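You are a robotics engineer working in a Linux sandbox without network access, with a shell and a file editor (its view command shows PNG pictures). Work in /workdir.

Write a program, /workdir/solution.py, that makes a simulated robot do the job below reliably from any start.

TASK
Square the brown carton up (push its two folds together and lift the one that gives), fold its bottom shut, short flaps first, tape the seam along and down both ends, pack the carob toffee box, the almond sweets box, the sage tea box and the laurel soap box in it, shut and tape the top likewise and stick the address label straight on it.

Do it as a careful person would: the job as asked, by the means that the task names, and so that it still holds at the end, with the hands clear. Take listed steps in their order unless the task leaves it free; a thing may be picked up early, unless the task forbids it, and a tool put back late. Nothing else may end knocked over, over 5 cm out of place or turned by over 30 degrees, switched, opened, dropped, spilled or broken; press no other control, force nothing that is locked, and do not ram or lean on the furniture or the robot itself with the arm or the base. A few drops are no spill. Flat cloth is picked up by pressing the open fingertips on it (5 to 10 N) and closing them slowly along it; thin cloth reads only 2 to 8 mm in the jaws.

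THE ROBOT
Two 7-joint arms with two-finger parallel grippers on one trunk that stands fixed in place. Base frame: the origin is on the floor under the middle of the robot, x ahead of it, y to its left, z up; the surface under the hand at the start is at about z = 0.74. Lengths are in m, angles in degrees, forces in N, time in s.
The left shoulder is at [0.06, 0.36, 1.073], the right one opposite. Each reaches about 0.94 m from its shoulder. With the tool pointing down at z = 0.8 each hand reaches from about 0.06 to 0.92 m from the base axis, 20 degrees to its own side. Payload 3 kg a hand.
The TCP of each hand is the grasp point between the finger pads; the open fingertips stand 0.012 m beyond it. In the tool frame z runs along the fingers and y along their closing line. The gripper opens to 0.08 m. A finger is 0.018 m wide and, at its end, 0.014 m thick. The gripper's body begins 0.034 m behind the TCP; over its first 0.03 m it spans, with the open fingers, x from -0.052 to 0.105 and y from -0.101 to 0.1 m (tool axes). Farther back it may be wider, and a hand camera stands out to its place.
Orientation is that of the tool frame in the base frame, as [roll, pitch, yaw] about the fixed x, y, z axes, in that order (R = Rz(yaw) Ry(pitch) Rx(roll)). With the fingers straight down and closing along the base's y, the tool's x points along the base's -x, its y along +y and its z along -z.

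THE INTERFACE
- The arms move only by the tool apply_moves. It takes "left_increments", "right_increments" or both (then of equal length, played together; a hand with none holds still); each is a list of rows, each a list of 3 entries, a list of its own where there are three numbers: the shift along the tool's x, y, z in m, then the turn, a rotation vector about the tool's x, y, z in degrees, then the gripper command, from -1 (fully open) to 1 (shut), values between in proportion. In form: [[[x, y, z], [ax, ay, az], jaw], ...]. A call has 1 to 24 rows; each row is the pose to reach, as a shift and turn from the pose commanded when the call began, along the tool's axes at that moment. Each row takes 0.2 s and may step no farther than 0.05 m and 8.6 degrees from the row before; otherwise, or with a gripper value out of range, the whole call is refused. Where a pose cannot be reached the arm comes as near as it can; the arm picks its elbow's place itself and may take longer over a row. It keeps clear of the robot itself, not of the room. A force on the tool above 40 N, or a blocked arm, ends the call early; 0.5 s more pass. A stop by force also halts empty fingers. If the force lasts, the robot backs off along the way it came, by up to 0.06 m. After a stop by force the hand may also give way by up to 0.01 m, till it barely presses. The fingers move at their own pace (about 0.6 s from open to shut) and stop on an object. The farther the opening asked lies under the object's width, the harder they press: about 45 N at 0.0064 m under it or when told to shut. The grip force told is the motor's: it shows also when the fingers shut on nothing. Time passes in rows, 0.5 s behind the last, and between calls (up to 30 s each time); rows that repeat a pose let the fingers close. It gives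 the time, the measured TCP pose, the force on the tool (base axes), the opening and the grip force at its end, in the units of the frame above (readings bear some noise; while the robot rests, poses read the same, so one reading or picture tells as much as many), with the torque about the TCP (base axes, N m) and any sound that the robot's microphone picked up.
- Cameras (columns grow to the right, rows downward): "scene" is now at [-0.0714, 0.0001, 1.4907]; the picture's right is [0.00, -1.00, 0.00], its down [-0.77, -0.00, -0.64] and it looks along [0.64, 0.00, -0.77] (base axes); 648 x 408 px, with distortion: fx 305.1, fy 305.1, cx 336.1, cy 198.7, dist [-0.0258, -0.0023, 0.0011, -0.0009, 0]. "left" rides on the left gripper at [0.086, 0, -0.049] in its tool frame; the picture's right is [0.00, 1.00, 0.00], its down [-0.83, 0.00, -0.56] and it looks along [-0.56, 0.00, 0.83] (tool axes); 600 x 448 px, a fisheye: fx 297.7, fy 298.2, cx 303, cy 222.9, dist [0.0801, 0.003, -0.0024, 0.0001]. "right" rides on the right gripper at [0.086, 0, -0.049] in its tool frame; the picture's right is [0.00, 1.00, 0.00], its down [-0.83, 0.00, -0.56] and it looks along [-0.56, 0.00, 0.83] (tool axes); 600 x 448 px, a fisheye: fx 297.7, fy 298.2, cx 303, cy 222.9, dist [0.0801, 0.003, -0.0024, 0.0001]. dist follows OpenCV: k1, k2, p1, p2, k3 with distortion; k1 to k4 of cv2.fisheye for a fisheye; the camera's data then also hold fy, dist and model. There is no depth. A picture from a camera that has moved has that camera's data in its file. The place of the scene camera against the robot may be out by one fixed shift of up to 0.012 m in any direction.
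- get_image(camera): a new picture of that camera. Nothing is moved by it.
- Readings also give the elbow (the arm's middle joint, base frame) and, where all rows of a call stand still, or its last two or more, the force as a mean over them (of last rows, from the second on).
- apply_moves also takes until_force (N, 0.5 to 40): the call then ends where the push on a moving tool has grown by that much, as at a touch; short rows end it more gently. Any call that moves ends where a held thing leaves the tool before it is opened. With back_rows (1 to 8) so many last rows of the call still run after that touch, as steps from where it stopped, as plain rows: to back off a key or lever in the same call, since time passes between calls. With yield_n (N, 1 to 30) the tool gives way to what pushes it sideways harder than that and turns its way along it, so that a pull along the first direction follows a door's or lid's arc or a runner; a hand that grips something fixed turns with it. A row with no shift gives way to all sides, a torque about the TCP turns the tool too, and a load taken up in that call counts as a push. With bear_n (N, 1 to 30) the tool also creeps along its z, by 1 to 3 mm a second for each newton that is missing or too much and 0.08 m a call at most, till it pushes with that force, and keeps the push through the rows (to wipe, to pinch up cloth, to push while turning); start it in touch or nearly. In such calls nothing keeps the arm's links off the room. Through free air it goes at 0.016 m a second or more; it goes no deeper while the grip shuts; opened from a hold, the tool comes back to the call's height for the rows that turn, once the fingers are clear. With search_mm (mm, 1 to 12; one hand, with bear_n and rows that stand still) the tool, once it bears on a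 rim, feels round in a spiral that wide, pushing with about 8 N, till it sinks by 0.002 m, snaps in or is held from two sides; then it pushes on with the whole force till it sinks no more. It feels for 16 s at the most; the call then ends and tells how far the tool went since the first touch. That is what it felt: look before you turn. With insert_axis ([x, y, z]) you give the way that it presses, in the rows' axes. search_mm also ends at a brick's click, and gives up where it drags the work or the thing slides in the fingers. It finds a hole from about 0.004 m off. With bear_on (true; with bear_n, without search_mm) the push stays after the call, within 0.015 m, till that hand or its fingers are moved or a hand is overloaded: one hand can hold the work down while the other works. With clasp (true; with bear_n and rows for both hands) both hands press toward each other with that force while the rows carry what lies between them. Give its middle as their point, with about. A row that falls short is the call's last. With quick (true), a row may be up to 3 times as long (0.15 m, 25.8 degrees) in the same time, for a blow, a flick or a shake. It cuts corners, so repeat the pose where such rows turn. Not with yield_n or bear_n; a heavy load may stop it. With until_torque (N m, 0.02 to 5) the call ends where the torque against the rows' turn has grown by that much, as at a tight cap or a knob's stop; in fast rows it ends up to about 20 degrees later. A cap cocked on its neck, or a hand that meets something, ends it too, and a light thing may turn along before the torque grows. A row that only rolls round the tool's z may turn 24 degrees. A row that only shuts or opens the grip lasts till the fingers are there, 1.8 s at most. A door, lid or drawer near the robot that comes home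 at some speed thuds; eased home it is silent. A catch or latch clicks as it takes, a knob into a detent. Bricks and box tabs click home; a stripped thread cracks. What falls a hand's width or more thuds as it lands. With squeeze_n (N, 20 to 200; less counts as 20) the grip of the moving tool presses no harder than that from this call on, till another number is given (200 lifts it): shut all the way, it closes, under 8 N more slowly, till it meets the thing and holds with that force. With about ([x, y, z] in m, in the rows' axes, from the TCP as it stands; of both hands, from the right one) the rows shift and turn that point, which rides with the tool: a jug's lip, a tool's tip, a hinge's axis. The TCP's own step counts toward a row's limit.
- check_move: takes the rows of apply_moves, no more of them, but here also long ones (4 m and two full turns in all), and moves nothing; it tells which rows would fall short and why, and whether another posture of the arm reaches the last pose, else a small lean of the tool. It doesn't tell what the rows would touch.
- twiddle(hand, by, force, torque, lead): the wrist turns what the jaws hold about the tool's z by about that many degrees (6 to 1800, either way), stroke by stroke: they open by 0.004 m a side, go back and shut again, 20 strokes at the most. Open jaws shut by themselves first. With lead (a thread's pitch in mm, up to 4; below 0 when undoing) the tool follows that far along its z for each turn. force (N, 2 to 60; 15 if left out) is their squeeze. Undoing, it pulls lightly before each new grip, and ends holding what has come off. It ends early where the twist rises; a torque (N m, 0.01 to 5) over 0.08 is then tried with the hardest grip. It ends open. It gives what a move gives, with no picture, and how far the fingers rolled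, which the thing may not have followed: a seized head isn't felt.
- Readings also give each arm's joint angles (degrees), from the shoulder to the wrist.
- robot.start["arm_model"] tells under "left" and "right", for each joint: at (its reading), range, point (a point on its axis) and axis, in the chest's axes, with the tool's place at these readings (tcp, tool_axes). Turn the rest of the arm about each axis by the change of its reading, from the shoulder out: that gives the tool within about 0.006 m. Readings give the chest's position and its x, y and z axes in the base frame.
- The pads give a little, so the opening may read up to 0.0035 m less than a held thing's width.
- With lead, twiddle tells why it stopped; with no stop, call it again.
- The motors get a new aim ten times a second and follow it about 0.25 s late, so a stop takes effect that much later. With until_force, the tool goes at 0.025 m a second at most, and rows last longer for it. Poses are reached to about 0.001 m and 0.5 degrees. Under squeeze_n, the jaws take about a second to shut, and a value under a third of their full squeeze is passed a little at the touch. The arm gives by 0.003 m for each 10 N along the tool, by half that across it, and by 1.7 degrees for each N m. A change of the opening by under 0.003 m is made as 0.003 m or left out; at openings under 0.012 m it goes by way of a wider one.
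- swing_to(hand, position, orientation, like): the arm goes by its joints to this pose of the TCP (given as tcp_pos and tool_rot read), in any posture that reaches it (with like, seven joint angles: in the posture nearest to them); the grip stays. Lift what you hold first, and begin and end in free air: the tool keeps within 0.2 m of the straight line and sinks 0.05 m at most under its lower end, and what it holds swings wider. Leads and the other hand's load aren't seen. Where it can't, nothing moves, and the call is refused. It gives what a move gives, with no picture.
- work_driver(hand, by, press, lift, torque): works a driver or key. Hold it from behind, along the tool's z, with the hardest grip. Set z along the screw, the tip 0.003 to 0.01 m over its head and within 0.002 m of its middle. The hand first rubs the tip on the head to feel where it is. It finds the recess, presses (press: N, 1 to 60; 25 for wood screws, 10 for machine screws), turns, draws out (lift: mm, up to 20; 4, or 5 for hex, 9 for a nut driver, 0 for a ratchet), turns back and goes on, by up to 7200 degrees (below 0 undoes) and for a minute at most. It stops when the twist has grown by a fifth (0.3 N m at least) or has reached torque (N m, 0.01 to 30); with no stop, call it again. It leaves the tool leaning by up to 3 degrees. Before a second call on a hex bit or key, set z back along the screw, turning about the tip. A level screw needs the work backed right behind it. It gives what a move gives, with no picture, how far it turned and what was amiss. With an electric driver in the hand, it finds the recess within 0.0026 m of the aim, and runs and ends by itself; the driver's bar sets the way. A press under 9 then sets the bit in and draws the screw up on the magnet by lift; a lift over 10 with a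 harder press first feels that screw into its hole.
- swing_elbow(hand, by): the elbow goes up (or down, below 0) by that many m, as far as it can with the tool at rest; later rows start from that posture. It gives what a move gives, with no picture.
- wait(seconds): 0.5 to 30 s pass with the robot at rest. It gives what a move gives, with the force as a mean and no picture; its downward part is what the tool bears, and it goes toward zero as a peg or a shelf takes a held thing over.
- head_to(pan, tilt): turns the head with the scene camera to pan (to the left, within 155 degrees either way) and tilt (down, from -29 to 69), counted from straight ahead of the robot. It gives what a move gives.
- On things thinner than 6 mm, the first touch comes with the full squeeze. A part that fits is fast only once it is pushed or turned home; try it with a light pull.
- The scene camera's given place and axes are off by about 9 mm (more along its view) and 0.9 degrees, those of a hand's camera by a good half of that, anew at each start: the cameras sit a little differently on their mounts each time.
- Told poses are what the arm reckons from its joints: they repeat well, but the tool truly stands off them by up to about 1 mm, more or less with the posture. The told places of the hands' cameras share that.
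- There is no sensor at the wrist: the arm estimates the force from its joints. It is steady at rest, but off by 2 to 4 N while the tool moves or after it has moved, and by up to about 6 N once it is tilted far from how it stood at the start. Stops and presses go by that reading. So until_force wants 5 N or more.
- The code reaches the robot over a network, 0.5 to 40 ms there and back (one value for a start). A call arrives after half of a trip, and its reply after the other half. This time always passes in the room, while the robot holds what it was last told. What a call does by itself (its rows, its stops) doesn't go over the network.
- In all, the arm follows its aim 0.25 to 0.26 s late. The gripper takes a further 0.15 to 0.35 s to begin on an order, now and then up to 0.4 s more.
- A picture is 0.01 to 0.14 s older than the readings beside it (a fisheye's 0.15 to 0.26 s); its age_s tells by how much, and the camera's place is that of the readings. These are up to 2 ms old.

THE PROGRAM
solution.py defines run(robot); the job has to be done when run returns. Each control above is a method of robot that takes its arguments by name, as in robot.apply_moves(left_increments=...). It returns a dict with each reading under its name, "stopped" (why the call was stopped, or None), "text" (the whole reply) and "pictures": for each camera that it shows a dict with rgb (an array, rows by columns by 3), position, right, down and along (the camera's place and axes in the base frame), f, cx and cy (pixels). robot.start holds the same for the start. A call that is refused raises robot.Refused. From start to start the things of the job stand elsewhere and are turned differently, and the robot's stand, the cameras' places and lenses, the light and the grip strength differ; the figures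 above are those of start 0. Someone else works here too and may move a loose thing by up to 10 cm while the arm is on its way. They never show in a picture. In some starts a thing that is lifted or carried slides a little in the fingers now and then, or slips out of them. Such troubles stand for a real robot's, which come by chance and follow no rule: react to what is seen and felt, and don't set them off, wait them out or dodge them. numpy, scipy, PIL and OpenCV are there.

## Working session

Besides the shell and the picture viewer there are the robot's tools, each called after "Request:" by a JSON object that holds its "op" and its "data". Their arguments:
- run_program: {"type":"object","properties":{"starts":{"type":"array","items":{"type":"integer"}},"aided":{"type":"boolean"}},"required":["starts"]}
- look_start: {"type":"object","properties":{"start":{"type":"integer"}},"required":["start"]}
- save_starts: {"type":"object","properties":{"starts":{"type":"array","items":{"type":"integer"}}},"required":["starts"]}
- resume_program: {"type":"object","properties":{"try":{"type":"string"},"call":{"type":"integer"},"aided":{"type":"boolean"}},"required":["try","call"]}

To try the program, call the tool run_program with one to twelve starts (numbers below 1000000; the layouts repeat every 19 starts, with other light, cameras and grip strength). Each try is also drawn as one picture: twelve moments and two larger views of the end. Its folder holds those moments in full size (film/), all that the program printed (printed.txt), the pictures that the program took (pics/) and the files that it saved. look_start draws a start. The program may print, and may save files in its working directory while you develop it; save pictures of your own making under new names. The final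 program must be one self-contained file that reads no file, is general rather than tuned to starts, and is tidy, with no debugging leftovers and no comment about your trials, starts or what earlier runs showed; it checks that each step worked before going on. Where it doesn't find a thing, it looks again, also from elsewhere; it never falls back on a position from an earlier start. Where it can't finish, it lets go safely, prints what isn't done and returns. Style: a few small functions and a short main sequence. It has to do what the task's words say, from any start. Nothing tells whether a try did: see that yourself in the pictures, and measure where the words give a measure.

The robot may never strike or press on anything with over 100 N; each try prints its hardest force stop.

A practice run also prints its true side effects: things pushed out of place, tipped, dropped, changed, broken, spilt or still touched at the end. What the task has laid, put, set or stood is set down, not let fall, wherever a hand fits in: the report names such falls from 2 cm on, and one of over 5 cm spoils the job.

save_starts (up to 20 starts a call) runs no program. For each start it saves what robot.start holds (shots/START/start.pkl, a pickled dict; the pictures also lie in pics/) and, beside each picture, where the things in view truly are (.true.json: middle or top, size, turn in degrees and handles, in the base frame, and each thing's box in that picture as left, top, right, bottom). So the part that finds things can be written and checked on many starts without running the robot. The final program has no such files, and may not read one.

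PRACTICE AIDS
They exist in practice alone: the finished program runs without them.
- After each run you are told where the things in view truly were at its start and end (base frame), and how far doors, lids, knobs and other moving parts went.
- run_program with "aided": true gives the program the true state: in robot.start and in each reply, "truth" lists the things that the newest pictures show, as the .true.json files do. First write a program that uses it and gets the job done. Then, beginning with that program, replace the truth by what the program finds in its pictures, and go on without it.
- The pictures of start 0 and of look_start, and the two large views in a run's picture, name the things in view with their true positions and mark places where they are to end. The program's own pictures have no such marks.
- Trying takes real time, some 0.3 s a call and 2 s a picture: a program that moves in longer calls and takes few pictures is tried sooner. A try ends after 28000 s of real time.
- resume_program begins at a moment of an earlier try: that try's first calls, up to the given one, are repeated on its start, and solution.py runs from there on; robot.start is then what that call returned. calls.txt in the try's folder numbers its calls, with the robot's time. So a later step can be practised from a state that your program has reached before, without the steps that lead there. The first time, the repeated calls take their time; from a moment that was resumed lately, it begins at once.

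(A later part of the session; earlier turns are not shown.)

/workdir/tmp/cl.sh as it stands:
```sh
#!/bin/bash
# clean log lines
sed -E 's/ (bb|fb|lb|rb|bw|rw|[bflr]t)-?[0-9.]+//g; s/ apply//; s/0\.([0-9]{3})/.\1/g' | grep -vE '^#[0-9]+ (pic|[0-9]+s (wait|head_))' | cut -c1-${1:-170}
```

```bash
cd /workdir && cat src/strokes.py src/motion.py
```

```text
FAST, BRISK, EASY, SLOW, CREEP = 0.04, 0.025, 0.015, 0.008, 0.004


def way(hand, pace, *poses, jaw=None, wary=False):
    """Steps of one hand; the pace is in m a row, and wary steps end at a touch."""
    return [{hand: T, "pace": pace, "jaws": {} if jaw is None else {hand: jaw}, "wary": wary} for T in poses]


def both(stroke, *given):
    """Steps of a stroke that the two hands make together."""
    return joined(*(stroke(hand, *given) for hand in HANDS))


def joined(one, other):
    return [{**a, **b, "jaws": {**a["jaws"], **b["jaws"]}} for a, b in zip(one, other)]


def leaning(C, point, out, tilt, edge=0):
    """Fingertips at a point of a frame, the wrist leaning toward the camera's side."""
    R = aim(-Z * np.cos(np.radians(tilt)) - out * np.sin(np.radians(tilt)), out)
    return C @ tool_at(point, R, (edge, 0, TIP))


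def hovering(T, high):
    return shifted(T, high * Z)


def grasping(hand, T, jaw):
    return way(hand, FAST, hovering(T, 0.09), jaw=jaw) + way(hand, EASY, hovering(T, 0.05)) + way(hand, 0.005, T, wary=True) + way(hand, CREEP, T, jaw=0)


def box_grips(B):
    return [B @ pose(0.001 * Z, aim(-Z, sign * X)) for sign in (1, -1)]


def nudging(hand, B, shift, yaw):
    """Fingertips press on a box and slide it."""
    held = tool_at(B[:3, 3] - 0.002 * Z, aim(-Z, turn(Z, yaw)[:, 0]))
    return (way(hand, FAST, hovering(held, 0.09), jaw=0.012) + way(hand, SLOW, hovering(held, 0.007)) + way(hand, 0.0007, held)
            + way(hand, SLOW, shifted(held, shift)) + way(hand, EASY, shifted(held, shift + 0.09 * Z)))


def lifting(hand, T, height):
    return way(hand, 0.01, hovering(T, 0.04)) + way(hand, BRISK, hovering(T, height - T[2, 3]))


def lowering(hand, T, height):
    return way(hand, BRISK, hovering(T, height - T[2, 3]), hovering(T, 0.04)) + way(hand, CREEP, T)


def releasing(hand, T, jaw, height):
    return way(hand, EASY, T, jaw=jaw) + way(hand, 0.012, hovering(T, 0.05)) + way(hand, BRISK, hovering(T, height - T[2, 3]))


def dragging(hand, F, G, askew=0):
    """Fingertips press on the flat carton and take it from one pose to another."""
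    middle = placed(F, 0.075 * X)
    across = level(*middle, askew - 90 - bearing((np.linalg.inv(F) @ G)[:, 0]) / 2)
    held = leaning(across, [SIDE[hand] * 0.08, 0, 0.007], SIDE[hand] * X, 5)
    track = [T @ np.linalg.inv(F) @ held for T in leg(F, G, 4)]
    return (way(hand, FAST, hovering(held, 0.16), jaw=0.03) + way(hand, EASY, hovering(held, 0.03)) + way(hand, CREEP, held)
            + way(hand, 0.012, *track) + way(hand, EASY, hovering(track[-1], 0.03)) + way(hand, FAST, hovering(track[-1], 0.16)))


def backing(F, tilt, back=0.0, height=0.0):
    """The left fingers stand behind the fold that stays on the table."""
    return leaning(F, [-0.102 - back, 0, height + 0.0023 + 0.018 * np.sin(np.radians(tilt))], -X, tilt, -FINGER)


def free_fold(angle, push, height):
    return np.array([0.102 + 0.15 * np.cos(np.radians(angle)) - push, 0, height + 0.15 * np.sin(np.radians(angle))])


def opening(F):
    """The hands push the two folds together, and the right one takes its fold up."""
    def step(pace, angle, push, tilt, back=0.0, height=0.0):
        right = leaning(F, free_fold(angle, push, height - 0.003), -X, np.interp(angle, [10, 40], [7, 0]), FINGER)
        return joined(way("left", pace, backing(F, tilt, back, height), jaw=0.04), way("right", pace, right, jaw=0.04))
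    rise = [(2, 0, 5), (2, 0.016, 5), (5, 0.021, 5), (8, 0.021, 5), (12, 0.018, 5), (17, 0.013, 5), (25, 0.009, 5), (35, 0.006, 8),
            (50, 0.004, 20), (65, 0.002, 23), (78, 0.002, 23), (60, -0.008, 23), (45, -0.02, 23)]
    return (step(FAST, 2, -0.015, 5, 0.015, 0.12) + step(BRISK, 2, -0.015, 5, 0.015, 0.04) + step(SLOW, 2, -0.015, 5, 0.015)
            + sum((step(0.006, *given) for given in rise), []) + way("right", BRISK, leaning(F, free_fold(45, -0.04, 0.1), -X, 0)))


def straddling(F, angle, push, press, tilt=15, width=0.04):
    """The right fingers astride the free fold: the outer one pushes it, the inner one holds it down."""
    t, k = np.radians([angle, tilt])
    edge = 0.002 * np.sin(t) if angle < 90 else 0.004 / np.tan(t / 2) - 0.002
    across = width / np.cos(k) if angle < 90 - tilt else width * np.sin(t + k) / np.sin(t)
    R = aim([-np.sin(k), 0, -np.cos(k)], -Y)
    return F @ tool_at(free_fold(angle, push + across - edge, 0.008 - press), R, (0, width / 2, TIP))


def overbending(F, angle):
    """Bends the carton's creases well past square, so that it rests about square."""
    first = straddling(F, angle, -0.015, 0.004)
    arc = [(angle, 0.003, 0.006, 0), (45, 0.006, 0.005, 0), (65, 0.004, 0.001, 0), (78, 0.003, 0.001, 0), (85, 0.003, 0.003, 0.004), (92, 0.003, 0.004, 0.016), (98, 0.002, 0.0055, 0.04)]
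    arc = arc[:1] + [given for given in arc[1:] if given[0] > angle]
    last = straddling(F, 79, 0, 0.001)
    return (joined(way("left", FAST, backing(F, 23, 0.01, 0.1), jaw=0.04), way("right", FAST, hovering(first, 0.08), jaw=0.04))
            + joined(way("left", SLOW, backing(F, 23, 0.01), *(backing(F, 23, given[3]) for given in arc)),
                     way("right", SLOW, first, *(straddling(F, *given[:3]) for given in arc)))
            + way("left", FAST, backing(F, 0, 0.11, 0.2)) + way("right", SLOW, *(straddling(F, a, 0, 0.004) for a in (110, 122, 132)))
            + way("right", 0.007, *(straddling(F, a, 0, 0.003) for a in (120, 105, 90)), last, last @ pose(-0.02 * Z)) + way("right", FAST, last @ pose(-0.12 * Z)))


def rolling_over(hand, A, B, half, lean, tilt=35):
    """The hands clasp two walls and roll the carton a quarter turn about the line between them, which goes from one pose to another."""
    def clasp(F, lean, spare, lift):
        T = leaning(np.eye(4), [SIDE[hand] * (half + spare), 0, 0], SIDE[hand] * X, tilt, -FINGER)
        return shifted(F, lift * Z) @ turned(T, np.zeros(3), X, lean)
    top = max(A[2, 3], B[2, 3]) + 0.045
    arc = [clasp(F, lean - 15 * k, -0.003, top - F[2, 3]) for k, F in enumerate([A] + leg(A, B, 6))]
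    end = lean - 90
    return (way(hand, FAST, clasp(A, 0.7 * lean, 0.055, 0.17), clasp(A, lean, 0.045, 0.03), jaw=0.042) + way(hand, 0.01, clasp(A, lean, 0.025, 0))
            + way(hand, CREEP, clasp(A, lean, -0.003, 0)) + way(hand, EASY, *arc, clasp(B, end, -0.003, 0.015))
            + way(hand, CREEP, clasp(B, end, -0.003, 0)) + way(hand, 0.006, clasp(B, end, 0.02, 0.003)) + way(hand, FAST, clasp(B, 0.7 * end, 0.055, 0.17)))


def knob_at(hand, F, lean=0, spare=-0.002, lift=0):
    """The knob on the back of a hand against its long wall."""
    g = SIDE[hand]
    R = turn(Y, lean) @ turn(X, -15 * g) @ aim(-Z, g * Y)
    return hovering(F, lift) @ tool_at([0, g * (0.079 + spare), 0], R, (-0.052, 0, -0.045))


def clasping(hand, A, lean):
    return (way(hand, FAST, knob_at(hand, at_level(A, 1.05), lean / 2, 0.04), knob_at(hand, A, lean, 0.03, 0.03), jaw=0.012)
            + way(hand, 0.01, knob_at(hand, A, lean, 0.02)) + way(hand, CREEP, knob_at(hand, A, lean)))


def unclasping(hand, B, lean):
    return way(hand, 0.006, knob_at(hand, B, lean, 0.02, 0.005)) + way(hand, FAST, knob_at(hand, at_level(B, 1.05), lean, 0.04))


def tipping(hand, A, edge, lever, lean):
    """The hands clasp the long walls at a pose, turn the carton in the air and roll it down over its lowest edge."""
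    arc = [edge @ pose(turn(Y, -a) @ lever) for a in (70, 80, 90)]
    flight = [at_level(F, TABLE + np.linalg.norm(lever) + 0.012) for F in [A] + leg(A, arc[0], 5)]
    poses = [knob_at(hand, F, lean - a) for F, a in zip(flight + arc, (0, 14, 28, 42, 56, 70, 70, 60, 48))]
    return clasping(hand, A, lean) + way(hand, 0.012, *poses[:6]) + way(hand, 0.006, *poses[6:]) + unclasping(hand, arc[2], lean - 48)


def shoving(hand, A, B):
    """The hands clasp the long walls and slide the carton from one pose to another."""
    return clasping(hand, A, 0) + way(hand, SLOW, *(knob_at(hand, F) for F in leg(A, B, 4))) + unclasping(hand, B, 0)


def on_long_flap(hand, C, angle, inside, radius=0.056):
    """Fingertips on the inner or outer face of the hand's long flap, which stands at an angle from upright."""
    g, a, face = SIDE[hand], np.radians(angle), -0.002 if inside else 0.002
    point = [0, g * (WIDE - radius * np.sin(a) + face * np.cos(a)), radius * np.cos(a) + face * np.sin(a)]
    tilt = np.interp(angle, [-40, 40, 70], [10, 25, 40]) if hand == "right" else 10
    return leaning(C, point, g * Y, tilt, FINGER if inside or angle > 90 - tilt else -FINGER)


def splaying(hand, C):
    """Bends the long flaps outward, out of the way."""
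    arc = [on_long_flap(hand, C, a, True) for a in (18, 0, -25, -50, -75, -100)]
    return way(hand, FAST, hovering(arc[0], 0.07), jaw=0.012) + way(hand, EASY, *arc, hovering(arc[-1], 0.13))


def creasing(hand, C, jaw=0.07):
    """One finger starts a short flap off; the other stands against the flap's side edge, so that the tube cannot fold up."""
    g = SIDE[hand]
    R = turn(Z, 13) @ aim(-Z, g * X)
    tips = [(-0.02, 0.01, 0.12), (-0.02, 0.01, 0.051), (-0.004, 0.01, 0.051), (0, 0, 0.051), (0.01, 0, 0.051), (0.03, 0, 0.044), (0.045, 0, 0.026),
            (0.05, 0, 0.016), (0.04, 0.004, 0.05), (0.02, 0.006, 0.12)]
    poses = [C @ tool_at([g * (LONG - u), g * (0.004 + spare), h], R, (-FINGER, jaw / 2, TIP)) for u, spare, h in tips]
    return way(hand, FAST, poses[0], jaw=jaw) + way(hand, 0.012, *poses[1:])


def short_folding(hand, C, dip):
    g = SIDE[hand]
    tips = [(-0.02, 0.12, -8), (-0.02, 0.051, -8), (0.01, 0.051, 0), (0.03, 0.044, 2), (0.044, 0.026, 4), (0.052, 0.002, 5),
            (0.052, -dip, 5), (0.048, 0.1, 3)]
    poses = [leaning(C, [g * (LONG - u), 0, h], g * X, tilt, -FINGER) for u, h, tilt in tips]
    return way(hand, FAST, poses[0], jaw=0.03) + way(hand, EASY, *poses[1:6]) + way(hand, 0.005, poses[6]) + way(hand, EASY, poses[7])


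def long_folding(C, last=96):
    """The right hand brings its long flap over the short ones that the left holds down; then the left folds its own."""
    def sweep(hand):
        edge = [(WIDE + FLAP * np.sin(a), FLAP * np.cos(a) - 0.019) for a in np.radians([75, 60, 45, 30, 15])]
        rise = [leaning(C, [0, SIDE[hand] * n, h], SIDE[hand] * Y, 10, -FINGER) for n, h in edge]
        fold = [on_long_flap(hand, C, a, False, r) for a, r in ((10, 0.056), (40, 0.055), (70, 0.048), (last, 0.042))]
        return [hovering(rise[0], 0.11)] + rise + fold + [shifted(fold[-1], 0.11 * Z + 0.05 * SIDE[hand] * C[:3, 1])]
    right, left = sweep("right"), sweep("left")
    hold = [leaning(C, [0, n, h], -Y, 0) for n, h in ((-0.045, 0.12), (-0.045, 0.05), (-0.045, -0.004), (-0.057, 0.05))]
    return (way("right", FAST, right[0], jaw=0.012) + way("left", FAST, hold[0], jaw=0.08) + way("left", EASY, *hold[1:3]) + way("right", EASY, *right[1:9])
            + way("left", EASY, hold[3], left[0]) + way("right", EASY, right[9]) + way("left", EASY, *left[1:10], jaw=0.012)
            + joined(way("left", EASY, left[10]), way("right", EASY, right[10])))


ROLLER = np.array([0.142, -0.049, 0])
GRIP = pose([-0.024, -0.017, 0.004], aim(turn(Y, -6) @ -Z, -X))


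def taking_gun(G):
    """The right hand looks at the tape gun from above, then takes its handle with a fingertip up against the roll, which braces the grip."""
    above, behind, braced = (G @ pose(shift) @ GRIP for shift in ([0.06, 0, 0.17], -0.011 * X, 0.004 * X))
    return (way("right", FAST, above, jaw=0.06) + grasping("right", behind, 0.06)[:3] + way("right", 0.002, braced, jaw=0.03)
            + way("right", CREEP, braced, jaw=0) + lifting("right", braced, 0.97))


def gunning(C, grip, pace, *places):
    """Steps with the gun's roller at places (along the seam, above it, forward lean of the handle)."""
    spins = [turn(Y, lean) @ np.column_stack([-Z, -X, Y]) for _, _, lean in places]
    return way("right", pace, *(C @ pose([s, 0, h] - R @ ROLLER, R) @ grip for (s, h, _), R in zip(places, spins)))


def taping(C, lean, grip=GRIP):
    """The stages of laying a strip up one end, along the seam and down the other end, while the left hand holds the carton."""
    def left(pace, s, *places):
        return way("left", pace, *(leaning(C, [s, n, h], turn(Z, 30) @ -X, 18, FINGER) for n, h in places), jaw=0.07)

    roll = partial(gunning, C, grip)
    return dict(
        near=left(EASY, 0.065, (0, 0.12), (0, 0.02)) + left(0.005, 0.065, (0, -0.006)) + roll(EASY, (-0.145, 0.1, 0), (-0.145, -0.01, 0), (-0.14, -0.044, 0)),
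        before=roll(CREEP, (-0.13, -0.044, 0)),
        up=roll(0.003, (-0.11, -0.024, 0)),
        rim=roll(0.006, (-0.11, -0.008, 0)),
        onto=roll(0.006, (-0.11, 0.019, 0), (-0.103, 0.022, 0), (-0.092, 0.021, 0)),
        start=roll(0.006, (-0.07, 0.0105, 0)),
        along=left(BRISK, 0.065, (0, 0.02), (-0.2, 0.05)) + roll(0.01, (0.085, 0.0105, 10)),
        over=left(FAST, -0.065, (-0.2, 0.06), (-0.05, 0.05)) + left(EASY, -0.065, (0, 0.03), (0, 0.01)) + left(CREEP, -0.065, (0, -0.005))
        + roll(0.006, (0.1, 0.01, 30), (0.112, 0.015, 48), (0.122, 0.003, lean), (0.123, -0.012, lean)) + roll(CREEP, (0.121, -0.012, lean)),
        down=roll(0.003, (0.108, -0.037, lean)),
        cut=roll(CREEP, (0.11, -0.047, 56), (0.111, -0.047, 47), (0.113, -0.047, 40)),
        away=roll(EASY, (0.14, -0.045, 38), (0.15, 0.1, 20)) + left(EASY, -0.065, (0, 0.12)))


def gun_balls():
    middles = [(-0.135, -0.017), (-0.09, -0.017), (0.01, 0.009), (0.064, 0.009), (0.037, 0.036), (0.037, -0.018), (0.095, -0.02), (0.128, -0.036)]
    balls = np.array([[x, y, 0, 0.031 if x > 0 else 0.022] for x, y in middles])
    balls[:, :3] = placed(np.linalg.inv(GRIP), balls[:, :3])
    return np.vstack([HAND_BALLS, balls])


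def carrying(hand, C, goal, square=90):
    """The hands pinch the short flaps, pull the tube square and slide it to a goal."""
    def pinch(share, height=0.053):
        along = SIDE[hand] * turn(Z, square + share * (91 - square)) @ X
        return leaning(blend(C, goal, share), SIDE[hand] * LONG * X + 0.05 * along + height * Z, along, 10)

    track = [pinch(share) for share in np.linspace(0, 1, 2 + int(gap(C, goal)[1] / 6))]
    return (way(hand, FAST, pinch(0, 0.13), jaw=0.04) + way(hand, EASY, track[0]) + way(hand, EASY, track[0], jaw=0)
            + way(hand, 0.011, *track[1:]) + way(hand, EASY, track[-1], jaw=0.03) + way(hand, FAST, pinch(1, 0.13)))


LABEL_GRIPS = [level(0, 0, 0, roll) for roll in (0, 180)]


def slanted(F, grip, *places):
    """Poses of a hand that points down at half a right angle along a frame's x, its jaws one above the other."""
    return [F @ pose([s, 0, h], aim(X - Z, Y)) @ grip for s, h in places]


def peeling(L, grip):
    """The left hand takes the label by the end that juts out from the feeder and draws it off."""
    poses = slanted(L, grip, (-0.11, 0.1), (-0.08, 0.03), (-0.049, 0.0145), (-0.085, 0.06), (-0.105, 0.15))
    return (way("left", FAST, poses[0], jaw=0.05) + way("left", EASY, poses[1]) + way("left", 0.006, poses[2])
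            + way("left", CREEP, *poses[2:4], jaw=0) + way("left", SLOW, poses[4]))


def sticking(F, grip):
    """The left hand trails the label onto a frame; the right presses its far end down, then the rest of it."""
    def tips(s, h):
        return leaning(F, [s, 0, h], turn(Z, 35) @ X, 15, FINGER)

    def dab(s):
        return (way("right", EASY, tips(s, 0.02), jaw=0.03) + way("right", CREEP, tips(s, 0.004)) + way("right", 0.0012, tips(s, -0.0025))
                + way("right", EASY, tips(s, 0.02)))

    poses = slanted(F, grip, (-0.016, 0.125), (-0.016, 0.098), (-0.034, 0.069), (-0.046, 0.045), (-0.049, 0.03), (-0.078, 0.027), (-0.088, 0.06))
    return (way("left", EASY, poses[0]) + way("right", FAST, tips(0.1, 0.13), jaw=0.08) + way("left", SLOW, *poses[1:5]) + dab(0.04)[:3]
            + way("left", CREEP, *poses[4:6], jaw=0.014) + way("left", BRISK, poses[6], shifted(poses[6], 0.17 * Y + 0.12 * Z))
            + dab(0.04)[3:] + dab(0) + dab(-0.04) + way("right", BRISK, tips(0.04, 0.13), jaw=0.08))


def label_spots(C):
    return [at_level(C, TOP_RIM) @ pose([0, n, 0.002]) for n in (0.036, -0.036)]
import time
from functools import partial, reduce
from itertools import chain, groupby

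import cv2
import numpy as np
from scipy.spatial.transform import Rotation

HANDS = ("left", "right")
SIDE = {"left": -1, "right": 1}
X, Y, Z = np.eye(3)
TABLE = 0.74
TIP, FINGER = 0.012, 0.009
LONG, WIDE, HIGH, FLAP, CARD = 0.102, 0.077, 0.091, 0.075, 0.004


class Failed(Exception):
    """A step of the job did not work."""


class GivenUp(Exception):
    """A step of the job did not work however often it was tried."""


def check(worked, trouble):
    if not worked:
        raise Failed(trouble)


def other_hand(hand):
    return HANDS[hand == "left"]


def unit(v):
    v = np.asarray(v, float)
    return v / np.linalg.norm(v)


def turn(axis, degrees):
    return Rotation.from_rotvec(unit(axis) * np.radians(degrees)).as_matrix()


def pose(position, rotation=None):
    T = np.eye(4)
    T[:3, 3] = position
    if rotation is not None:
        T[:3, :3] = rotation
    return T


def level(x, y, z, yaw):
    return pose([x, y, z], turn(Z, yaw))


def bearing(v):
    return np.degrees(np.arctan2(v[1], v[0]))


def aim(fingers, camera):
    """Tool rotation with the fingers along one direction and the camera toward another."""
    z = unit(fingers)
    x = unit(np.asarray(camera, float) - z * np.dot(camera, z))
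    return np.column_stack([x, np.cross(z, x), z])


def shifted(T, shift):
    return pose(T[:3, 3] + shift, T[:3, :3])


def at_level(T, z):
    return shifted(T, (z - T[2, 3]) * Z)


def turned(T, point, axis, degrees):
    R = turn(axis, degrees)
    return pose(point + R @ (T[:3, 3] - point), R @ T[:3, :3])


def tool_at(point, R, offset=(0, 0, TIP)):
    """Pose that brings a point of the tool (the fingertips, if not given) to a place."""
    return pose(np.asarray(point, float) - R @ np.asarray(offset, float), R)


def gap(A, B):
    """Distance in m and angle in degrees between two poses."""
    angle = Rotation.from_matrix(A[:3, :3].T @ B[:3, :3]).magnitude()
    return np.linalg.norm(A[:3, 3] - B[:3, 3]), np.degrees(angle)


def close(A, B, distance, angle):
    return all(np.less(gap(A, B), (distance, angle)))


def blend(A, B, share):
    spin = Rotation.from_matrix(A[:3, :3].T @ B[:3, :3]).as_rotvec()
    return pose(A[:3, 3] + share * (B[:3, 3] - A[:3, 3]),
                A[:3, :3] @ Rotation.from_rotvec(spin * share).as_matrix())


def leg(A, B, count):
    return [blend(A, B, (k + 1) / count) for k in range(count)]


def placed(T, points):
    return np.asarray(points, float) @ T[:3, :3].T + T[:3, 3]
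```

```bash
cd /workdir && awk '/^#460/{f=1} f' runs/087_start54/log.txt | sh tmp/cl.sh 250 | head -60; ls runs/087_start54 runs/087_start54/pics | head -80
```

```text
#460 703s R[.520 -.400 1.137] F[-2.1 0.6 1.6] w62 lw87.4
  WITHDRAW ['3.25 l0r0', '-2.79 r2l0', '-2.79 l0r1'] [0.86, 0.57, 0.85]
#461 704s L[.520 .400 1.137] F[-0.6 0.8 -0.2] w12 lw87.4
#462 706s R[.520 -.400 1.137] F[-1.9 0.4 0.8] w78 lw87.4
  WITHDRAW ['3.25 l0r0', '-2.79 r2l0', '-2.79 l0r1', '3.57 l0r0', '3.57 l0r0', '-1.62 r2l0', '-1.62 l0r1'] [0.86, 0.57, 0.85]
#463 707s L[.469 .340 1.157] F[0.7 2.0 0.6] w12 lw87.4
#464 709s R[.470 -.341 1.157] F[-1.0 -0.4 1.3] w78 lw87.4
  WITHDRAW ['-2.79 r2l0', '-2.79 l0r1', '3.57 l0r0', '3.57 l0r0', '-1.62 r2l0', '-1.62 l0r1', '-1.57 r2l0', '-1.57 l0r1'] [0.86, 0.57, 0.85]
#465 710s L[.520 .280 1.197] F[-0.9 0.8 -0.8] w12 lw87.4
#466 712s R[.520 -.281 1.197] F[-0.9 -0.8 1.7] w78 lw87.4
  WITHDRAW ['3.57 l0r0', '3.57 l0r0', '-1.62 r2l0', '-1.62 l0r1', '-1.57 r2l0', '-1.57 l0r1', '-2.23 r2l0', '-0.20 l0r0'] [0.86, 0.57, 0.85]
#467 713s L[.470 .219 1.258] F[1.2 0.9 -0.2] w12 lw87.4
#468 714s R[.470 -.220 1.257] F[-1.8 -0.6 1.5] w78
  WITHDRAW ['-1.62 r2l0', '-1.62 l0r1', '-1.57 r2l0', '-1.57 l0r1', '-2.23 r2l0', '-0.20 l0r0', '-1.80 r2l0', '-1.80 r2l0'] [0.86, 0.57, 0.85]
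  FAILED the arms find no way to their next place pack_box:1787 take_box:1509 at_thing:1417 approach:1406 ready:368 ['-2.23 r2l0', '-0.20 l0r0', '-1.80 r2l0', '-1.80 r2l0'] [0.7, 0.86, 0.57, 0.85]
the arms find no way to their next place
run:1950 insist:1462 pack:1795 insist:1465
['-1.62 r2l0', '-1.62 l0r1', '-1.57 r2l0', '-1.57 l0r1', '-2.23 r2l0', '-0.20 l0r0', '-1.80 r2l0', '-1.80 r2l0'] [0.51, 0.7, 0.86, 0.57, 0.85]
END 471 in pack GivenUp()
runs/087_start54:
calls.txt
film
film.png
log.pkl
log.txt
pics
printed.txt
solution.py
state00.pkl
state01.pkl
state02.pkl
state03.pkl
state04.pkl
state05.pkl
state06.pkl
state07.pkl
state08.pkl
state09.pkl
state10.pkl
state11.pkl

runs/087_start54/pics:
000_left.json
000_left.png
000_right.json
000_right.png
000_scene.json
000_scene.png
008_scene.json
008_scene.png
009_scene.json
009_scene.png
012_left.json
012_left.png
016_left.json
016_left.png
019_left.json
019_left.png
023_left.json
023_left.png
027_left.json
027_left.png
034_right.json
034_right.png
037_right.json
037_right.png
041_right.json
041_right.png
044_right.json
044_right.png
048_right.json
048_right.png
056_scene.json
056_scene.png
064_left.json
064_left.png
083_left.json
083_left.png
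088_left.json
088_left.png
089_right.json
089_right.png
090_scene.json
090_scene.png
099_left.json
099_left.png
100_right.json
100_right.png
101_scene.json
101_scene.png
105_left.json
105_left.png
106_right.json
106_right.png
107_scene.json
107_scene.png
116_left.json
116_left.png
117_right.json
```

```bash
cd /workdir && awk '/STEP 2 /{f=1} f' runs/087_start61/log.txt | sh tmp/cl.sh 220 | head -70; cat tmp/lib.py; grep -n "BOXES *=" -A2 src/*.py
```

```text
STEP 2 lay_out call 50 t 64.1
  choose_opening (.400,-.130,-78) 3s
  route (.404,-.125,-90) (.400,-.130,-78) 1s
  FAILED there is no room for the almond sweets box lay_out:1574 work:1538 clear_boxes:1533 insist:1462 park_box:1522 ['2.15 l2r0', '3.38 r2l0', '3.33 l0r0', '-0.07 l0r0'] [0.94, 0.99, 0.88, 0.99]
there is no room for the almond sweets box
#52 77s L[.480 .460 1.159] F[-0.8 1.2 0.8] w80
#53 78s R[.480 -.460 1.160] F[-0.5 -0.6 0.6] w30
#55 80s L[.519 .400 1.160] F[0.3 1.1 0.4] w80
#56 82s R[.519 -.400 1.161] F[-0.7 0.2 0.9] w30
  WITHDRAW ['2.99 l2r0', '-0.27 r2l0', '3.07 r2l0', '3.48 l0r0', '2.15 l2r0', '3.38 r2l0', '3.33 l0r0', '-0.07 l0r0'] [0.99, 0.88, 0.99]
  LET GO done
  FAILED there is no room for the almond sweets box lay_out:1574 work:1538 clear_boxes:1533 insist:1462 park_box:1522 ['3.38 r2l0', '3.33 l0r0', '-0.07 l0r0', '-0.06 l0r0'] [0.94, 0.99, 0.88, 0.99]
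there is no room for the almond sweets box
#57 83s L[.519 .400 1.160] F[0.4 0.3 0.3] w80
#58 84s R[.520 -.400 1.160] F[-0.8 0.1 0.4] w30
#60 86s R[.521 -.401 1.160] F[-1.5 0.3 0.9] w30
#61 87s L[.521 .400 1.160] F[1.1 -0.4 -0.7] w80
  WITHDRAW ['-0.27 r2l0', '3.07 r2l0', '3.48 l0r0', '2.15 l2r0', '3.38 r2l0', '3.33 l0r0', '-0.07 l0r0', '-0.06 l0r0'] [0.99, 0.88, 0.99]
  LET GO done
  FAILED there is no room for the almond sweets box lay_out:1574 work:1538 clear_boxes:1533 insist:1462 park_box:1522 ['3.33 l0r0', '-0.07 l0r0', '-0.06 l0r0', '-0.03 l0r0'] [0.94, 0.99, 0.88, 0.99]
there is no room for the almond sweets box
#62 88s L[.521 .400 1.160] F[1.2 -0.6 -0.9] w80
#63 89s R[.521 -.401 1.160] F[-1.4 0.2 0.9] w30
#65 91s L[.520 .400 1.160] F[2.5 1.1 -1.8] w80
#66 92s R[.520 -.400 1.160] F[-1.0 0.0 0.0] w30
  WITHDRAW ['3.07 r2l0', '3.48 l0r0', '2.15 l2r0', '3.38 r2l0', '3.33 l0r0', '-0.07 l0r0', '-0.06 l0r0', '-0.03 l0r0'] [0.99, 0.88, 0.99]
  LET GO done
  FAILED there is no room for the almond sweets box lay_out:1574 work:1538 clear_boxes:1533 insist:1462 park_box:1522 ['-0.07 l0r0', '-0.06 l0r0', '-0.03 l0r0', '-0.05 l0r0'] [0.94, 0.99, 0.88, 0.99]
there is no room for the almond sweets box
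run:1950 insist:1462 lay_out:1574 work:1538 clear_boxes:1533 insist:1465
['3.48 l0r0', '2.15 l2r0', '3.38 r2l0', '3.33 l0r0', '-0.07 l0r0', '-0.06 l0r0', '-0.03 l0r0', '-0.05 l0r0'] [0.94, 0.99, 0.88, 0.99]
END 69 in lay_out GivenUp()
import json,glob,pickle,sys,os
exec(open('/workdir/src/motion.py').read()); exec(open('/workdir/src/reach.py').read()); exec(open('/workdir/src/camera.py').read()); exec(open('/workdir/src/arms.py').read())
np.set_printoptions(precision=4,suppress=True,linewidth=180)
def shot(png):
    d=json.load(open(png[:-4]+'.json')); d['rgb']=cv2.imread(png)[:,:,::-1].copy(); return d
def view(png): return View(shot(png),png[:-4].split('_')[-1])
def ortho(v,o,ex,ey,xr,yr,res=.0005,grid=.02):
    xs=np.arange(xr[0],xr[1],res); ys=np.arange(yr[1],yr[0],-res)
    P=np.asarray(o)+xs[None,:,None]*np.asarray(ex)+ys[:,None,None]*np.asarray(ey)
    im=cv2.remap(v.rgb,v.pixels(P),None,cv2.INTER_LINEAR).astype(np.uint8)[:,:,::-1].copy()
    if grid:
        ov=im.copy()
        for g in np.arange(np.ceil(xr[0]/grid),xr[1]/grid):
            c=int(round((g*grid-xr[0])/res)); cv2.line(ov,(c,0),(c,im.shape[0]),(255,255,0),1); cv2.putText(im,'%d'%round(g*grid*1000),(c+2,10),0,.35,(0,255,255),1);cv2.putText(ov,'%d'%round(g*grid*1000),(c+2,10),0,.35,(0,255,255),1)
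        for g in np.arange(np.ceil(yr[0]/grid),yr[1]/grid):
            c=int(round((yr[1]-g*grid)/res)); cv2.line(ov,(0,c),(im.shape[1],c),(255,255,0),1); cv2.putText(im,'%d'%round(g*grid*1000),(2,c-2),0,.35,(0,255,255),1);cv2.putText(ov,'%d'%round(g*grid*1000),(2,c-2),0,.35,(0,255,255),1)
        im=cv2.addWeighted(im,.75,ov,.25,0)
    return im
def lastrun(): return sorted(glob.glob('/workdir/runs/*'))[-1]
def runpics(d=None,pat=''): return [f for f in sorted(glob.glob((d or lastrun())+'/pics/*'+pat+'.png'),key=lambda f:int(f.split('/')[-1].split('_')[0])) if '/000_' not in f]
exec(open('/workdir/src/strokes.py').read())

S0=pickle.load(open('/workdir/shots/2/start.pkl','rb'))
class Dry:
    def __init__(s): s.start=S0
    def wait(s,**k): return dict(S0)
def dry(ql=None,qr=None):
    a=Arms(Dry())
    for h,q in (('left',ql),('right',qr)):
        if q is not None:
            a.reading[h+'_joint angles']=list(q); p,R=a.links[h].forward(np.array(q,float)[None])[:2]; a.aimed[h]=pose(p[0],R[0])
    return a
def leaflet(x,y,yaw=0): return (pose([x,y,.74],turn(Z,yaw))@pose([.068,0,.133],turn(Y,27)),np.array([.003,.21,.15]))
def from_run(run,n):
    log=pickle.load(open(glob.glob('/workdir/runs/%03d_*'%run)[0]+'/log.pkl','rb')); o=[l for l in log if l[0]<=n and 't' in l[2]][-1][2]
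    return dry(o['left_joint angles'],o['right_joint angles'])
def trace(a,h,steps,q=None):
    L=a.links[h]; q=(a.joints(h) if q is None else np.array(q,float))[None]
    p,R=L.forward(q)[:2]; last=pose(p[0],R[0])
    for st in steps:
        if h in st:
            t,m=L.follow(q,[last,st[h]],[]); q=t[:,-1]; last=st[h]; print(h,last[:3,3].round(3),q[0].round(),m.round(2))
exec(open('/workdir/src/sight.py').read()); exec(open('/workdir/src/layout.py').read())
def truth(n):
    T={}
    for c in ('scene','left','right'):
        t=json.load(open(f'/workdir/shots/{n}/pics/000_{c}.true.json')); t=t if isinstance(t,list) else t.get('things',t); T.update({x['name']:x for x in t})
    return T
def err(P,t,off=0,mod=360):
    if P is None: return 'NONE'
    if t is None: return '?%.2f,%.2f,%d'%(*P[:2,3],bearing(P[:,0]))
    return '%d,%d,%d'%(*np.round((P[:2,3]-t['centre'][:2])*1000),round((bearing(P[:,0])-t['yaw']-off+mod/2)%mod-mod/2))
def parts(L,q,path,blocks=()):
    out=[]; k=0
    for k,(A,B) in enumerate(zip(path,path[1:])):
        d,an=gap(A,B); c=int(np.ceil(max(d/.03,an/6)))
        for i in range(c):
            b=q; q,miss=L.toward(q,blend(A,B,(i+1)/c),3); bl=L.balls(q); arm,hand=bl[:,:13],bl[:,13:]
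            out.append((k+1,np.column_stack([(np.minimum(q-L.limits[0],L.limits[1]-q)-1)/15,1-miss/.002,clearance(arm,ROOM+list(blocks))/.04,clearance(hand,list(blocks)+[L.column])/.02,apart(arm[:,:5],hand)/.03,2-np.abs(q-b).max(1)/18]),q))
    return out
NM=['j1','j2','j3','j4','j5','j6','j7','miss','room','hand','self','jump']
def why(L,path,blocks=(),count=400):
    q=L.postures(path[0],count)
    if not len(q): return -9,'none'
    o=parts(L,q,path,blocks); M=np.array([x[1] for x in o]); best=M.min((0,2)).argmax(); m=M[:,best]; t,c=np.unravel_index(m.argmin(),m.shape)
    return max(m.min(),-9),'%s@%d'%(NM[c],o[t][0])
def duo(a,steps,blocks=(),count=300):
    """best joint mark ignoring the approach, with the reason"""
    res={}
    for h,L in a.links.items():
        path=[[s[h] for s in steps if h in s][0]]
        for s in steps: path.append(s.get(h,path[-1]))
        q=L.postures(path[0],count)
        if not len(q): return -9,h[0]+':none'
        tr,m=L.follow(q,path,list(blocks)); k=np.argsort(-m)[:20]
        if m.max()<0: w=why(L,path,blocks,count); return w[0],h[0]+':'+w[1]
        res[h]=(L.balls(tr[k]),m[k],tr[k],path)
    l,r=res['left'],res['right']; D=apart(l[0][:,None],r[0][None]); B=(D.min(-1)+.01)/.04
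    M=np.minimum(np.minimum.outer(l[1],r[1]),B); i,j=np.unravel_index(M.argmax(),M.shape)
    if B[i,j]<=M[i,j]:
        t=D[i,j].argmin(); d=np.linalg.norm(l[0][i,t,:,None,:3]-r[0][j,t,None,:,:3],axis=-1)-l[0][i,t,:,None,3]-r[0][j,t,None,:,3]
        return M[i,j],'b@%d:%d-%d'%(t,*np.unravel_index(d.argmin(),d.shape))
    h,k=('left',i) if l[1][i]<r[1][j] else ('right',j)
    o=parts(a.links[h],res[h][2][k,:1],res[h][3],blocks); Mm=np.array([x[1][0] for x in o]); t,c=np.unravel_index(Mm.argmin(),Mm.shape)
    return M[i,j],'%s:%s@%d'%(h[0],NM[c],o[t][0])
def restore(run,k,call=None):
    st=pickle.load(open(f'/workdir/runs/{run}/state{k:02d}.pkl','rb')); log=pickle.load(open(f'/workdir/runs/{run}/log.pkl','rb'))
    o=[l for l in log if l[0]<=(call or st['call']) and 't' in l[2]][-1][2]
    class D:
        start=st['first']
        def wait(s,**k): return dict(o)
    a=Arms(D()); a.blocks=st['blocks']; return a,st['scene']
def blame(a,steps,touched=('carton',)):
    for name,bl in a.blocks.items():
        if name not in touched:
            c=float(clearance(swept(steps),bl))
            if c<.03: print('  near',name,round(c,3))
    print('  duo',duo(a,steps,blocks_without(a,*touched)))
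def pics(run):
    d='/workdir/runs/'+run; log=pickle.load(open(d+'/log.pkl','rb')); ns=[l[0] for l in log if l[1]=='get_image']; return dict(zip(ns,runpics(d)[-len(ns):]))
src/sight.py:3:BOXES = {"carob toffee box": (0.08, 0.05, 0.032), "almond sweets box": (0.08, 0.052, 0.036),
src/sight.py-4-         "sage tea box": (0.07, 0.048, 0.04), "laurel soap box": (0.075, 0.05, 0.03)}
src/sight.py-5-LABEL_HEIGHT, GUN_HEIGHT = 0.815, 0.769
```

```bash
cd /workdir && cat src/reach.py src/scene.py
```

```text
def clearance(balls, blocks):
    """Least distance of balls (x, y, z, radius along the last axis) from blocks (pose, half sizes)."""
    least = np.full(balls.shape[:-2], 1.0)
    for place, half in blocks:
        over = np.abs((balls[..., :3] - place[:3, 3]) @ place[:3, :3]) - half
        distance = np.sqrt(np.maximum(over, 0) ** 2 @ np.ones(3)) + np.minimum(reduce(np.maximum, np.moveaxis(over, -1, 0)), 0)
        least = np.minimum(least, (distance - balls[..., 3]).min(-1, initial=1))
    return least


def apart(one, other):
    """Least distance between two sets of balls."""
    one, other = one.astype(np.float32), np.swapaxes(other, -1, -2).astype(np.float32)
    distance = np.sqrt(sum((one[..., :, k:k + 1] - other[..., k:k + 1, :]) ** 2 for k in range(3)))
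    return (distance - one[..., :, 3:] - other[..., 3:, :]).min((-1, -2))


HAND_BALLS = np.array([[0, y, -0.058, 0.03] for y in (-0.072, -0.025, 0.025, 0.072)]
                      + [[0, -0.072, -0.085, 0.03], [0, 0.072, -0.085, 0.03], [0, -0.07, -0.13, 0.028],
                         [-0.032, 0, -0.061, 0.025], [0.094, 0, -0.064, 0.023], [0, -0.03, -0.008, 0.02], [0, 0.03, -0.008, 0.02]])
WRIST_BALLS = np.array([[0, 0, -0.24, 0.052], [0, 0, -0.185, 0.05], [0, 0, -0.13, 0.047]])
ROOM = [(pose([0.6, 0, TABLE - 0.1]), np.array([0.4, 1.0, 0.1])), (pose([-0.15, 0, 1.0]), np.array([0.1, 0.15, 0.6]))]


def carried(balls, p, R):
    """Balls given in the tool's frame, for many tool poses."""
    centres = p[:, None] + balls[:, :3] @ R.transpose(0, 2, 1)
    return np.concatenate([centres, np.broadcast_to(balls[:, 3:], (len(p), len(balls), 1))], -1)


class Linkage:
    """Kinematics of one arm, for many postures at once."""

    def __init__(self, start, hand):
        model = start["arm_model"][hand]
        chest = pose(start["chest position"], np.array(start["chest axes"]).T)
        self.zero = np.array(model["at"], float)
        self.limits = np.array(model["range"], float).T
        self.axes = np.array([unit(chest[:3, :3] @ a) for a in model["axis"]])
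        self.points = np.array(model["point"]) @ chest[:3, :3].T + chest[:3, 3]
        self.tool = chest @ pose(model["tcp"], Rotation.from_matrix(np.array(model["tool_axes"]).T).as_matrix())
        self.cross = np.array([np.cross(np.eye(3), a) for a in self.axes])
        self.side = SIDE[hand]
        self.column = (pose(self.points[1] - 0.19 * Z), np.array([0.07, 0.07, 0.15]))
        self.load = HAND_BALLS

    def forward(self, q):
        """Tool position, tool rotation, and each joint's axis and point."""
        angle = np.radians(q - self.zero)[..., None, None]
        spins = np.eye(3) + np.sin(angle) * self.cross + (1 - np.cos(angle)) * (self.cross @ self.cross)
        R, t, axes, points = np.tile(np.eye(3), (len(q), 1, 1)), np.zeros((len(q), 3)), [], []
        for i in range(7):
            axes.append(R @ self.axes[i])
            points.append(R @ self.points[i] + t)
            R = R @ spins[:, i]
            t = points[-1] - R @ self.points[i]
        return R @ self.tool[:3, 3] + t, R @ self.tool[:3, :3], np.stack(axes, 1), np.stack(points, 1)

    def toward(self, q, T, rounds):
        """Least joint motion toward a tool pose, as the arm makes it; also what is left of the way."""
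        for _ in range(rounds):
            p, R, axes, points = self.forward(q)
            miss = np.hstack([T[:3, 3] - p, Rotation.from_matrix(T[:3, :3] @ R.transpose(0, 2, 1)).as_rotvec()])
            J = np.concatenate([np.cross(axes, p[:, None] - points), axes], 2)
            step = J @ np.linalg.solve(J.transpose(0, 2, 1) @ J + 1e-4 * np.eye(6), miss[..., None])
            step = np.degrees(step[..., 0])
            q = np.clip(q + step * np.minimum(1, 15 / (np.abs(step).max(1, keepdims=True) + 1e-9)), *self.limits)
        return q, np.linalg.norm(miss * [1, 1, 1, 0.2, 0.2, 0.2], axis=1)

    def balls(self, q):
        """Balls that wrap the arm (the first 13), the hand and its load."""
        p, R, axes, points = self.forward(q.reshape(-1, 7))
        shoulder, elbow, wrist = points[:, 1], points[:, 3], points[:, 4]
        bulge = 0.065 * self.side * axes[:, 5]
        parts = [(shoulder + s * axes[:, 1], 0.07) for s in (-0.07, 0.07)] + [(shoulder + s * (elbow - shoulder), 0.08) for s in (0.33, 0.67, 1)]
        parts += [(elbow + s * (wrist - elbow), 0.065) for s in (0.25, 0.5, 1)]
        parts += [(elbow + s * (wrist - elbow) + bulge, 0.07) for s in (0.75, 1)]
        arm = np.stack([np.column_stack([c, np.full(len(p), r)]) for c, r in parts], 1)
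        return np.concatenate([arm, carried(np.vstack([WRIST_BALLS, self.load]), p, R)], 1).reshape(*q.shape[:-1], -1, 4)

    def clear(self, q, blocks):
        """Mark for the room left around postures: above 0 is safe, 1 is ample."""
        balls = self.balls(q)
        arm, hand = balls[..., :13, :], balls[..., 13:, :]
        return np.min([clearance(arm, ROOM + blocks) / 0.04, clearance(hand, blocks + [self.column]) / 0.02, apart(arm[..., :5, :], hand) / 0.03], 0)

    def follow(self, q, path, blocks):
        """Postures at a path's poses from each first posture, and a mark for each."""
        track, mark = [q], np.ones(len(q))
        for A, B in zip(path, path[1:]):
            distance, angle = gap(A, B)
            count = int(np.ceil(max(distance / 0.03, angle / 6) - 1e-3))
            for i in range(count):
                before, T = q, blend(A, B, (i + 1) / count)
                q, miss = self.toward(q, T, 3)
                late = (miss > 0.0005) & (mark > 0)
                if late.any():
                    q[late], miss[late] = self.toward(q[late], T, 4)
                room = np.minimum(q - self.limits[0], self.limits[1] - q).min(1)
                mark = np.min([mark, (room - 1) / 15, 1 - miss / 0.002, self.clear(q, blocks), 2 - np.abs(q - before).max(1) / 18], 0)
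            track.append(q)
        return np.stack(track, 1), mark

    def postures(self, T, count=150):
        """Postures of all kinds that put the tool at a pose."""
        low, high = [-100, -50, -100, 60, -160, 0, -205], [100, 70, 100, 165, 160, 130, 115]
        q, miss = self.toward(np.random.default_rng(0).uniform(low, high, (count, 7)), T, 30)
        q = q[(miss <= max(0.001, miss.min())) & ((np.abs(q[:, 2]) < 120) | (miss == miss.min()))]
        return q[np.unique(np.round(q / [20, 999, 20, 999, 60, 999, 90]), axis=0, return_index=True)[1]]

    def raised(self, T):
        """The pose above another from which a swing cannot bring the hand or its load down on anything."""
        wide = (np.linalg.norm(self.load[:, :2], axis=1) + self.load[:, 3]).max()
        out = (T[:3, 3] - 0.2 * T[:3, 2] - self.points[1]) * (X + Y)
        return shifted(T, max(0.0, 1.02 + wide - T[2, 3]) * Z + np.clip(np.linalg.norm(out), 0.33, 0.67) * unit(out) - out)

    def options(self, now, here, path, blocks, passed, anew):
        """Ways to the start of a path (straight, overhead, then swings) and tracks along it, with marks and costs."""
        first = path[0]
        up, over = self.raised(here), self.raised(first)
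        ways, marks = self.follow(now[None], [here] + leg(here, first, 14), blocks)
        costs = np.zeros(1)
        if anew:
            rise, risen = self.follow(now[None], [here] + leg(here, up, 3), blocks)
            high, mark = self.follow(rise[:, -1], [up] + leg(up, over, 8) + leg(over, first, 3), blocks)
            q = self.postures(first)
            down, lowered = self.follow(q, [first] + leg(first, over, 3), blocks)
            across = rise[0, -1] + np.linspace(0, 1, 9)[1:-1, None] * (down[:, -1:] - rise[0, -1])
            swung = np.concatenate([np.repeat(rise, len(q), 0), across, down[:, ::-1]], 1)
            ways, marks = np.vstack([ways, np.hstack([rise, high[:, 1:]]), swung]), np.r_[marks, np.minimum(np.r_[mark, lowered], risen)]
            costs = np.r_[0, 0.03, 0.12 + 0.0003 * np.abs(q - now).sum(1)]
        tracks, followed = self.follow(ways[:, -1], path, blocks)
        marks = np.min([marks, followed, self.clear(ways[:, 1:], blocks + passed).min(1)], 0)
        elbows = self.forward(tracks.reshape(-1, 7))[3][:, 3, 2].reshape(len(tracks), -1)
        return ways, tracks, marks, costs + 0.001 * np.abs(tracks[:, 0, 2]) + 3 * np.maximum(0, 1.22 - elbows.min(1))


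HOME = both(lambda hand: way(hand, FAST, pose([0.48, -SIDE[hand] * 0.46, 1.16], aim(-Z, -X))))
AHEAD = (-5, 52)
SPREAD = [0.03, 0.03, 8, 10, 15, 15, 15, 15]


def alike(T, other):
    """Of a level pose and the same turned half round, the one that is more like another."""
    return T if T[:3, 0] @ other[:3, 0] > 0 else T @ level(0, 0, 0, 180)


class Scene:
    """What the cameras have shown of the table and the things on it."""

    def __init__(self, arms):
        self.arms, self.places, self.homes, self.gaze = arms, {}, {}, None
        self.mounts = {camera: np.eye(4) for camera in CAMERAS}
        self.table = self.bench = self.lean = self.needed = self.carton = self.states = self.shape = self.angles = None
        self.held = self.holder = self.grip = None

    def view(self, camera, gaze=AHEAD):
        robot = self.arms.robot
        if camera == "scene" and gaze != self.gaze:
            robot.head_to(pan=gaze[0], tilt=gaze[1])
            robot.wait(seconds=0.5)
            self.gaze = gaze
        return View(robot.get_image(camera=camera)["pictures"][camera], camera, self.mounts[camera])

    def views_around(self):
        """Views of the table, each from somewhere else."""
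        yield self.view("scene")
        self.arms.ready(HOME)
        for gaze in (AHEAD, (20, 50), (-30, 50), (-5, 65)):
            yield self.view("scene", gaze)
        for hand, x, y in (("left", 0.42, 0.15), ("left", 0.62, 0.2), ("right", 0.45, -0.2), ("right", 0.45, -0.5)):
            steps = way(hand, FAST, pose([x, y, 1.1], aim(-Z, -X)))
            if self.arms.plan(steps)[0] > 0:
                self.arms.ready(steps)
                yield self.view(hand)

    def seek(self, name, finder, *views):
        for view in chain(views, self.views_around()):
            found = finder(view)
            if found is not None:
                return found
        raise Failed(f"the {name} is nowhere to be seen")

    def note(self, name, T):
        self.places[name] = alike(T, self.places.get(name, T)) if name in BOXES else T
        self.arms.blocks[name] = blocks_of(name, T)

    def find(self, name, *views):
        self.note(name, self.seek(name, FINDERS[name], *views))

    def survey(self):
        self.arms.ready(HOME)
        view = self.view("scene")
        self.table = self.seek("table", find_table, view)
        leaflet = find_leaflet(view, self.table)
        if leaflet is not None:
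            self.note("leaflet", leaflet)
        for name in FINDERS:
            self.find(name, view)
        self.expect(self.seek("carton", lambda view: find_flat([view]), view), (lying, [2]))

    def calibrate(self):
        """Each hand looks at the boxes from four sides."""
        middle, views = np.mean([self.places[name][:3, 3] for name in BOXES], 0), [self.view("scene")]
        for hand in HANDS:
            inward = bearing(self.arms.links[hand].points[1] - middle)
            for roll, height in ((45, 1.06), (-15, 0.94), (-75, 1.06), (-135, 0.94), (-45, 1.0)):
                steps = way(hand, FAST, pose([*middle[:2], height], aim(-Z, turn(Z, inward - SIDE[hand] * roll)[:, 0])))
                if self.arms.plan(steps)[0] > 0:
                    self.arms.ready(steps)
                    views.append(self.view(hand))
            self.arms.ready(HOME)
        self.mounts = camera_mounts(views, self.places)

    def expect(self, F, *states):
        """Takes note of where the carton is and of the states (shape and angles) that it may be in, the likeliest first."""
        self.carton, self.states, (self.shape, self.angles) = at_level(F, TABLE), states, states[0]
        self.arms.blocks["carton"] = [block_around(F, shape(*F[:2, 3], bearing(F[:, 0]), *angles)) for shape, angles in states]

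    def best_fit(self, views, places):
        fits = [(shape, *fit_carton(views, shape, np.r_[place, angles], SPREAD[:3 + len(angles)]), 0.04 * (k > 0))
                for place in places for k, (shape, angles) in enumerate(self.states)]
        return max(fits, key=lambda found: found[2] - found[3])[:3]

    def carton_view(self, camera):
        """A view without the bits of outline that belong to other things or to the table's edge."""
        view = self.view(camera)
        others = np.array([placed(place, (2 * CORNERS - 1) * half) for place, half in blocks_without(self.arms, "carton")])
        on_table = np.array([inside(self.table, point) > 0.02 for point in view.at_height(view.card, TABLE)], bool)
        view.card = view.card[on_table & (silhouette_misses(others, view.pose, view.card) > 4)]
        return view

    def look(self):
        """Measures the carton with all cameras; it, or a box, may have been moved."""
        place = np.r_[self.carton[:2, 3], bearing(self.carton[:, 0])]
        for _ in range(2):
            views = [self.carton_view(camera) for camera in CAMERAS if (camera, self.held) != ("right", "tape gun")]
            for name in set(BOXES) & set(self.arms.blocks):
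                B = find_box(views[-1], name)
                if B is not None and not close(B, self.places[name], 0.025, 360):
                    self.note(name, B)
            shape, values, share = self.best_fit(views, [place])
            if share < 0.6:
                middle = np.median(views[-1].at_height(views[-1].card, TABLE + 0.06), 0)[:2] if len(views[-1].card) else place[:2]
                places = [place + [x, y, 0] for x in (-0.07, 0, 0.07) for y in (-0.07, 0, 0.07)] + [[*middle, place[2] + yaw] for yaw in range(-75, 90, 25)]
                rough = self.best_fit(views[-1:], places)[1]
                shape, values, share = self.best_fit(views, [rough[:3]])
            if share >= 0.6:
                return self.expect(level(*values[:2], TABLE, values[2]), (shape, values[3:]))
            self.arms.withdraw()
        raise Failed("the carton does not look as it should")

    def hold(self, name=None, hand=None, grip=None):
        """Takes note of what a hand holds and of how it holds that, or of the hands' being empty."""
        self.held, self.holder, self.grip = name, hand, grip
        self.arms.blocks.pop(name, None)
        self.arms.links["right"].load, self.arms.top_pace = (gun_balls(), EASY) if name == "tape gun" else (HAND_BALLS, FAST)

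    def look_at_grip(self):
        if self.held == "tape gun":
            check(np.allclose(handle_distances(self.view("right")), self.grip, 0.05, 0.0045), "the tape gun has slid in the hand")
        elif self.held == "address label":
            grip = find_label_grip(self.view("right"), self.arms.at("left"), self.grip)
            if grip is not None:
                self.grip = grip
                return
            L = find_label(self.view("scene"))
            if L is not None and close(L, self.places["label"], 0.04, 20):
                self.hold()
                raise Failed("the label has stayed on its feeder")

    def approach(self, courses, touched, look):
        """Takes the hands to the start of a course and looks from there; tells which course it is."""
        for tries in range(4):
            if tries > 1:
                self.arms.withdraw(tries - 2)
            chosen = self.arms.ready(*courses(), touched=touched)
            look(starts(courses()[chosen]))
            if self.arms.poised(courses()[chosen], touched):
                return chosen
        raise Failed(f"the hands do not get to the {touched[0]}")

    def at_carton(self, courses):
        chosen = self.approach(courses, ["carton"], lambda hands: (self.look_at_grip(), self.look()))
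        return courses()[chosen]

    def at_thing(self, name, courses):
        return self.approach(courses, [name, "carton"], lambda hands: self.find(name, *map(self.view, hands)))
```

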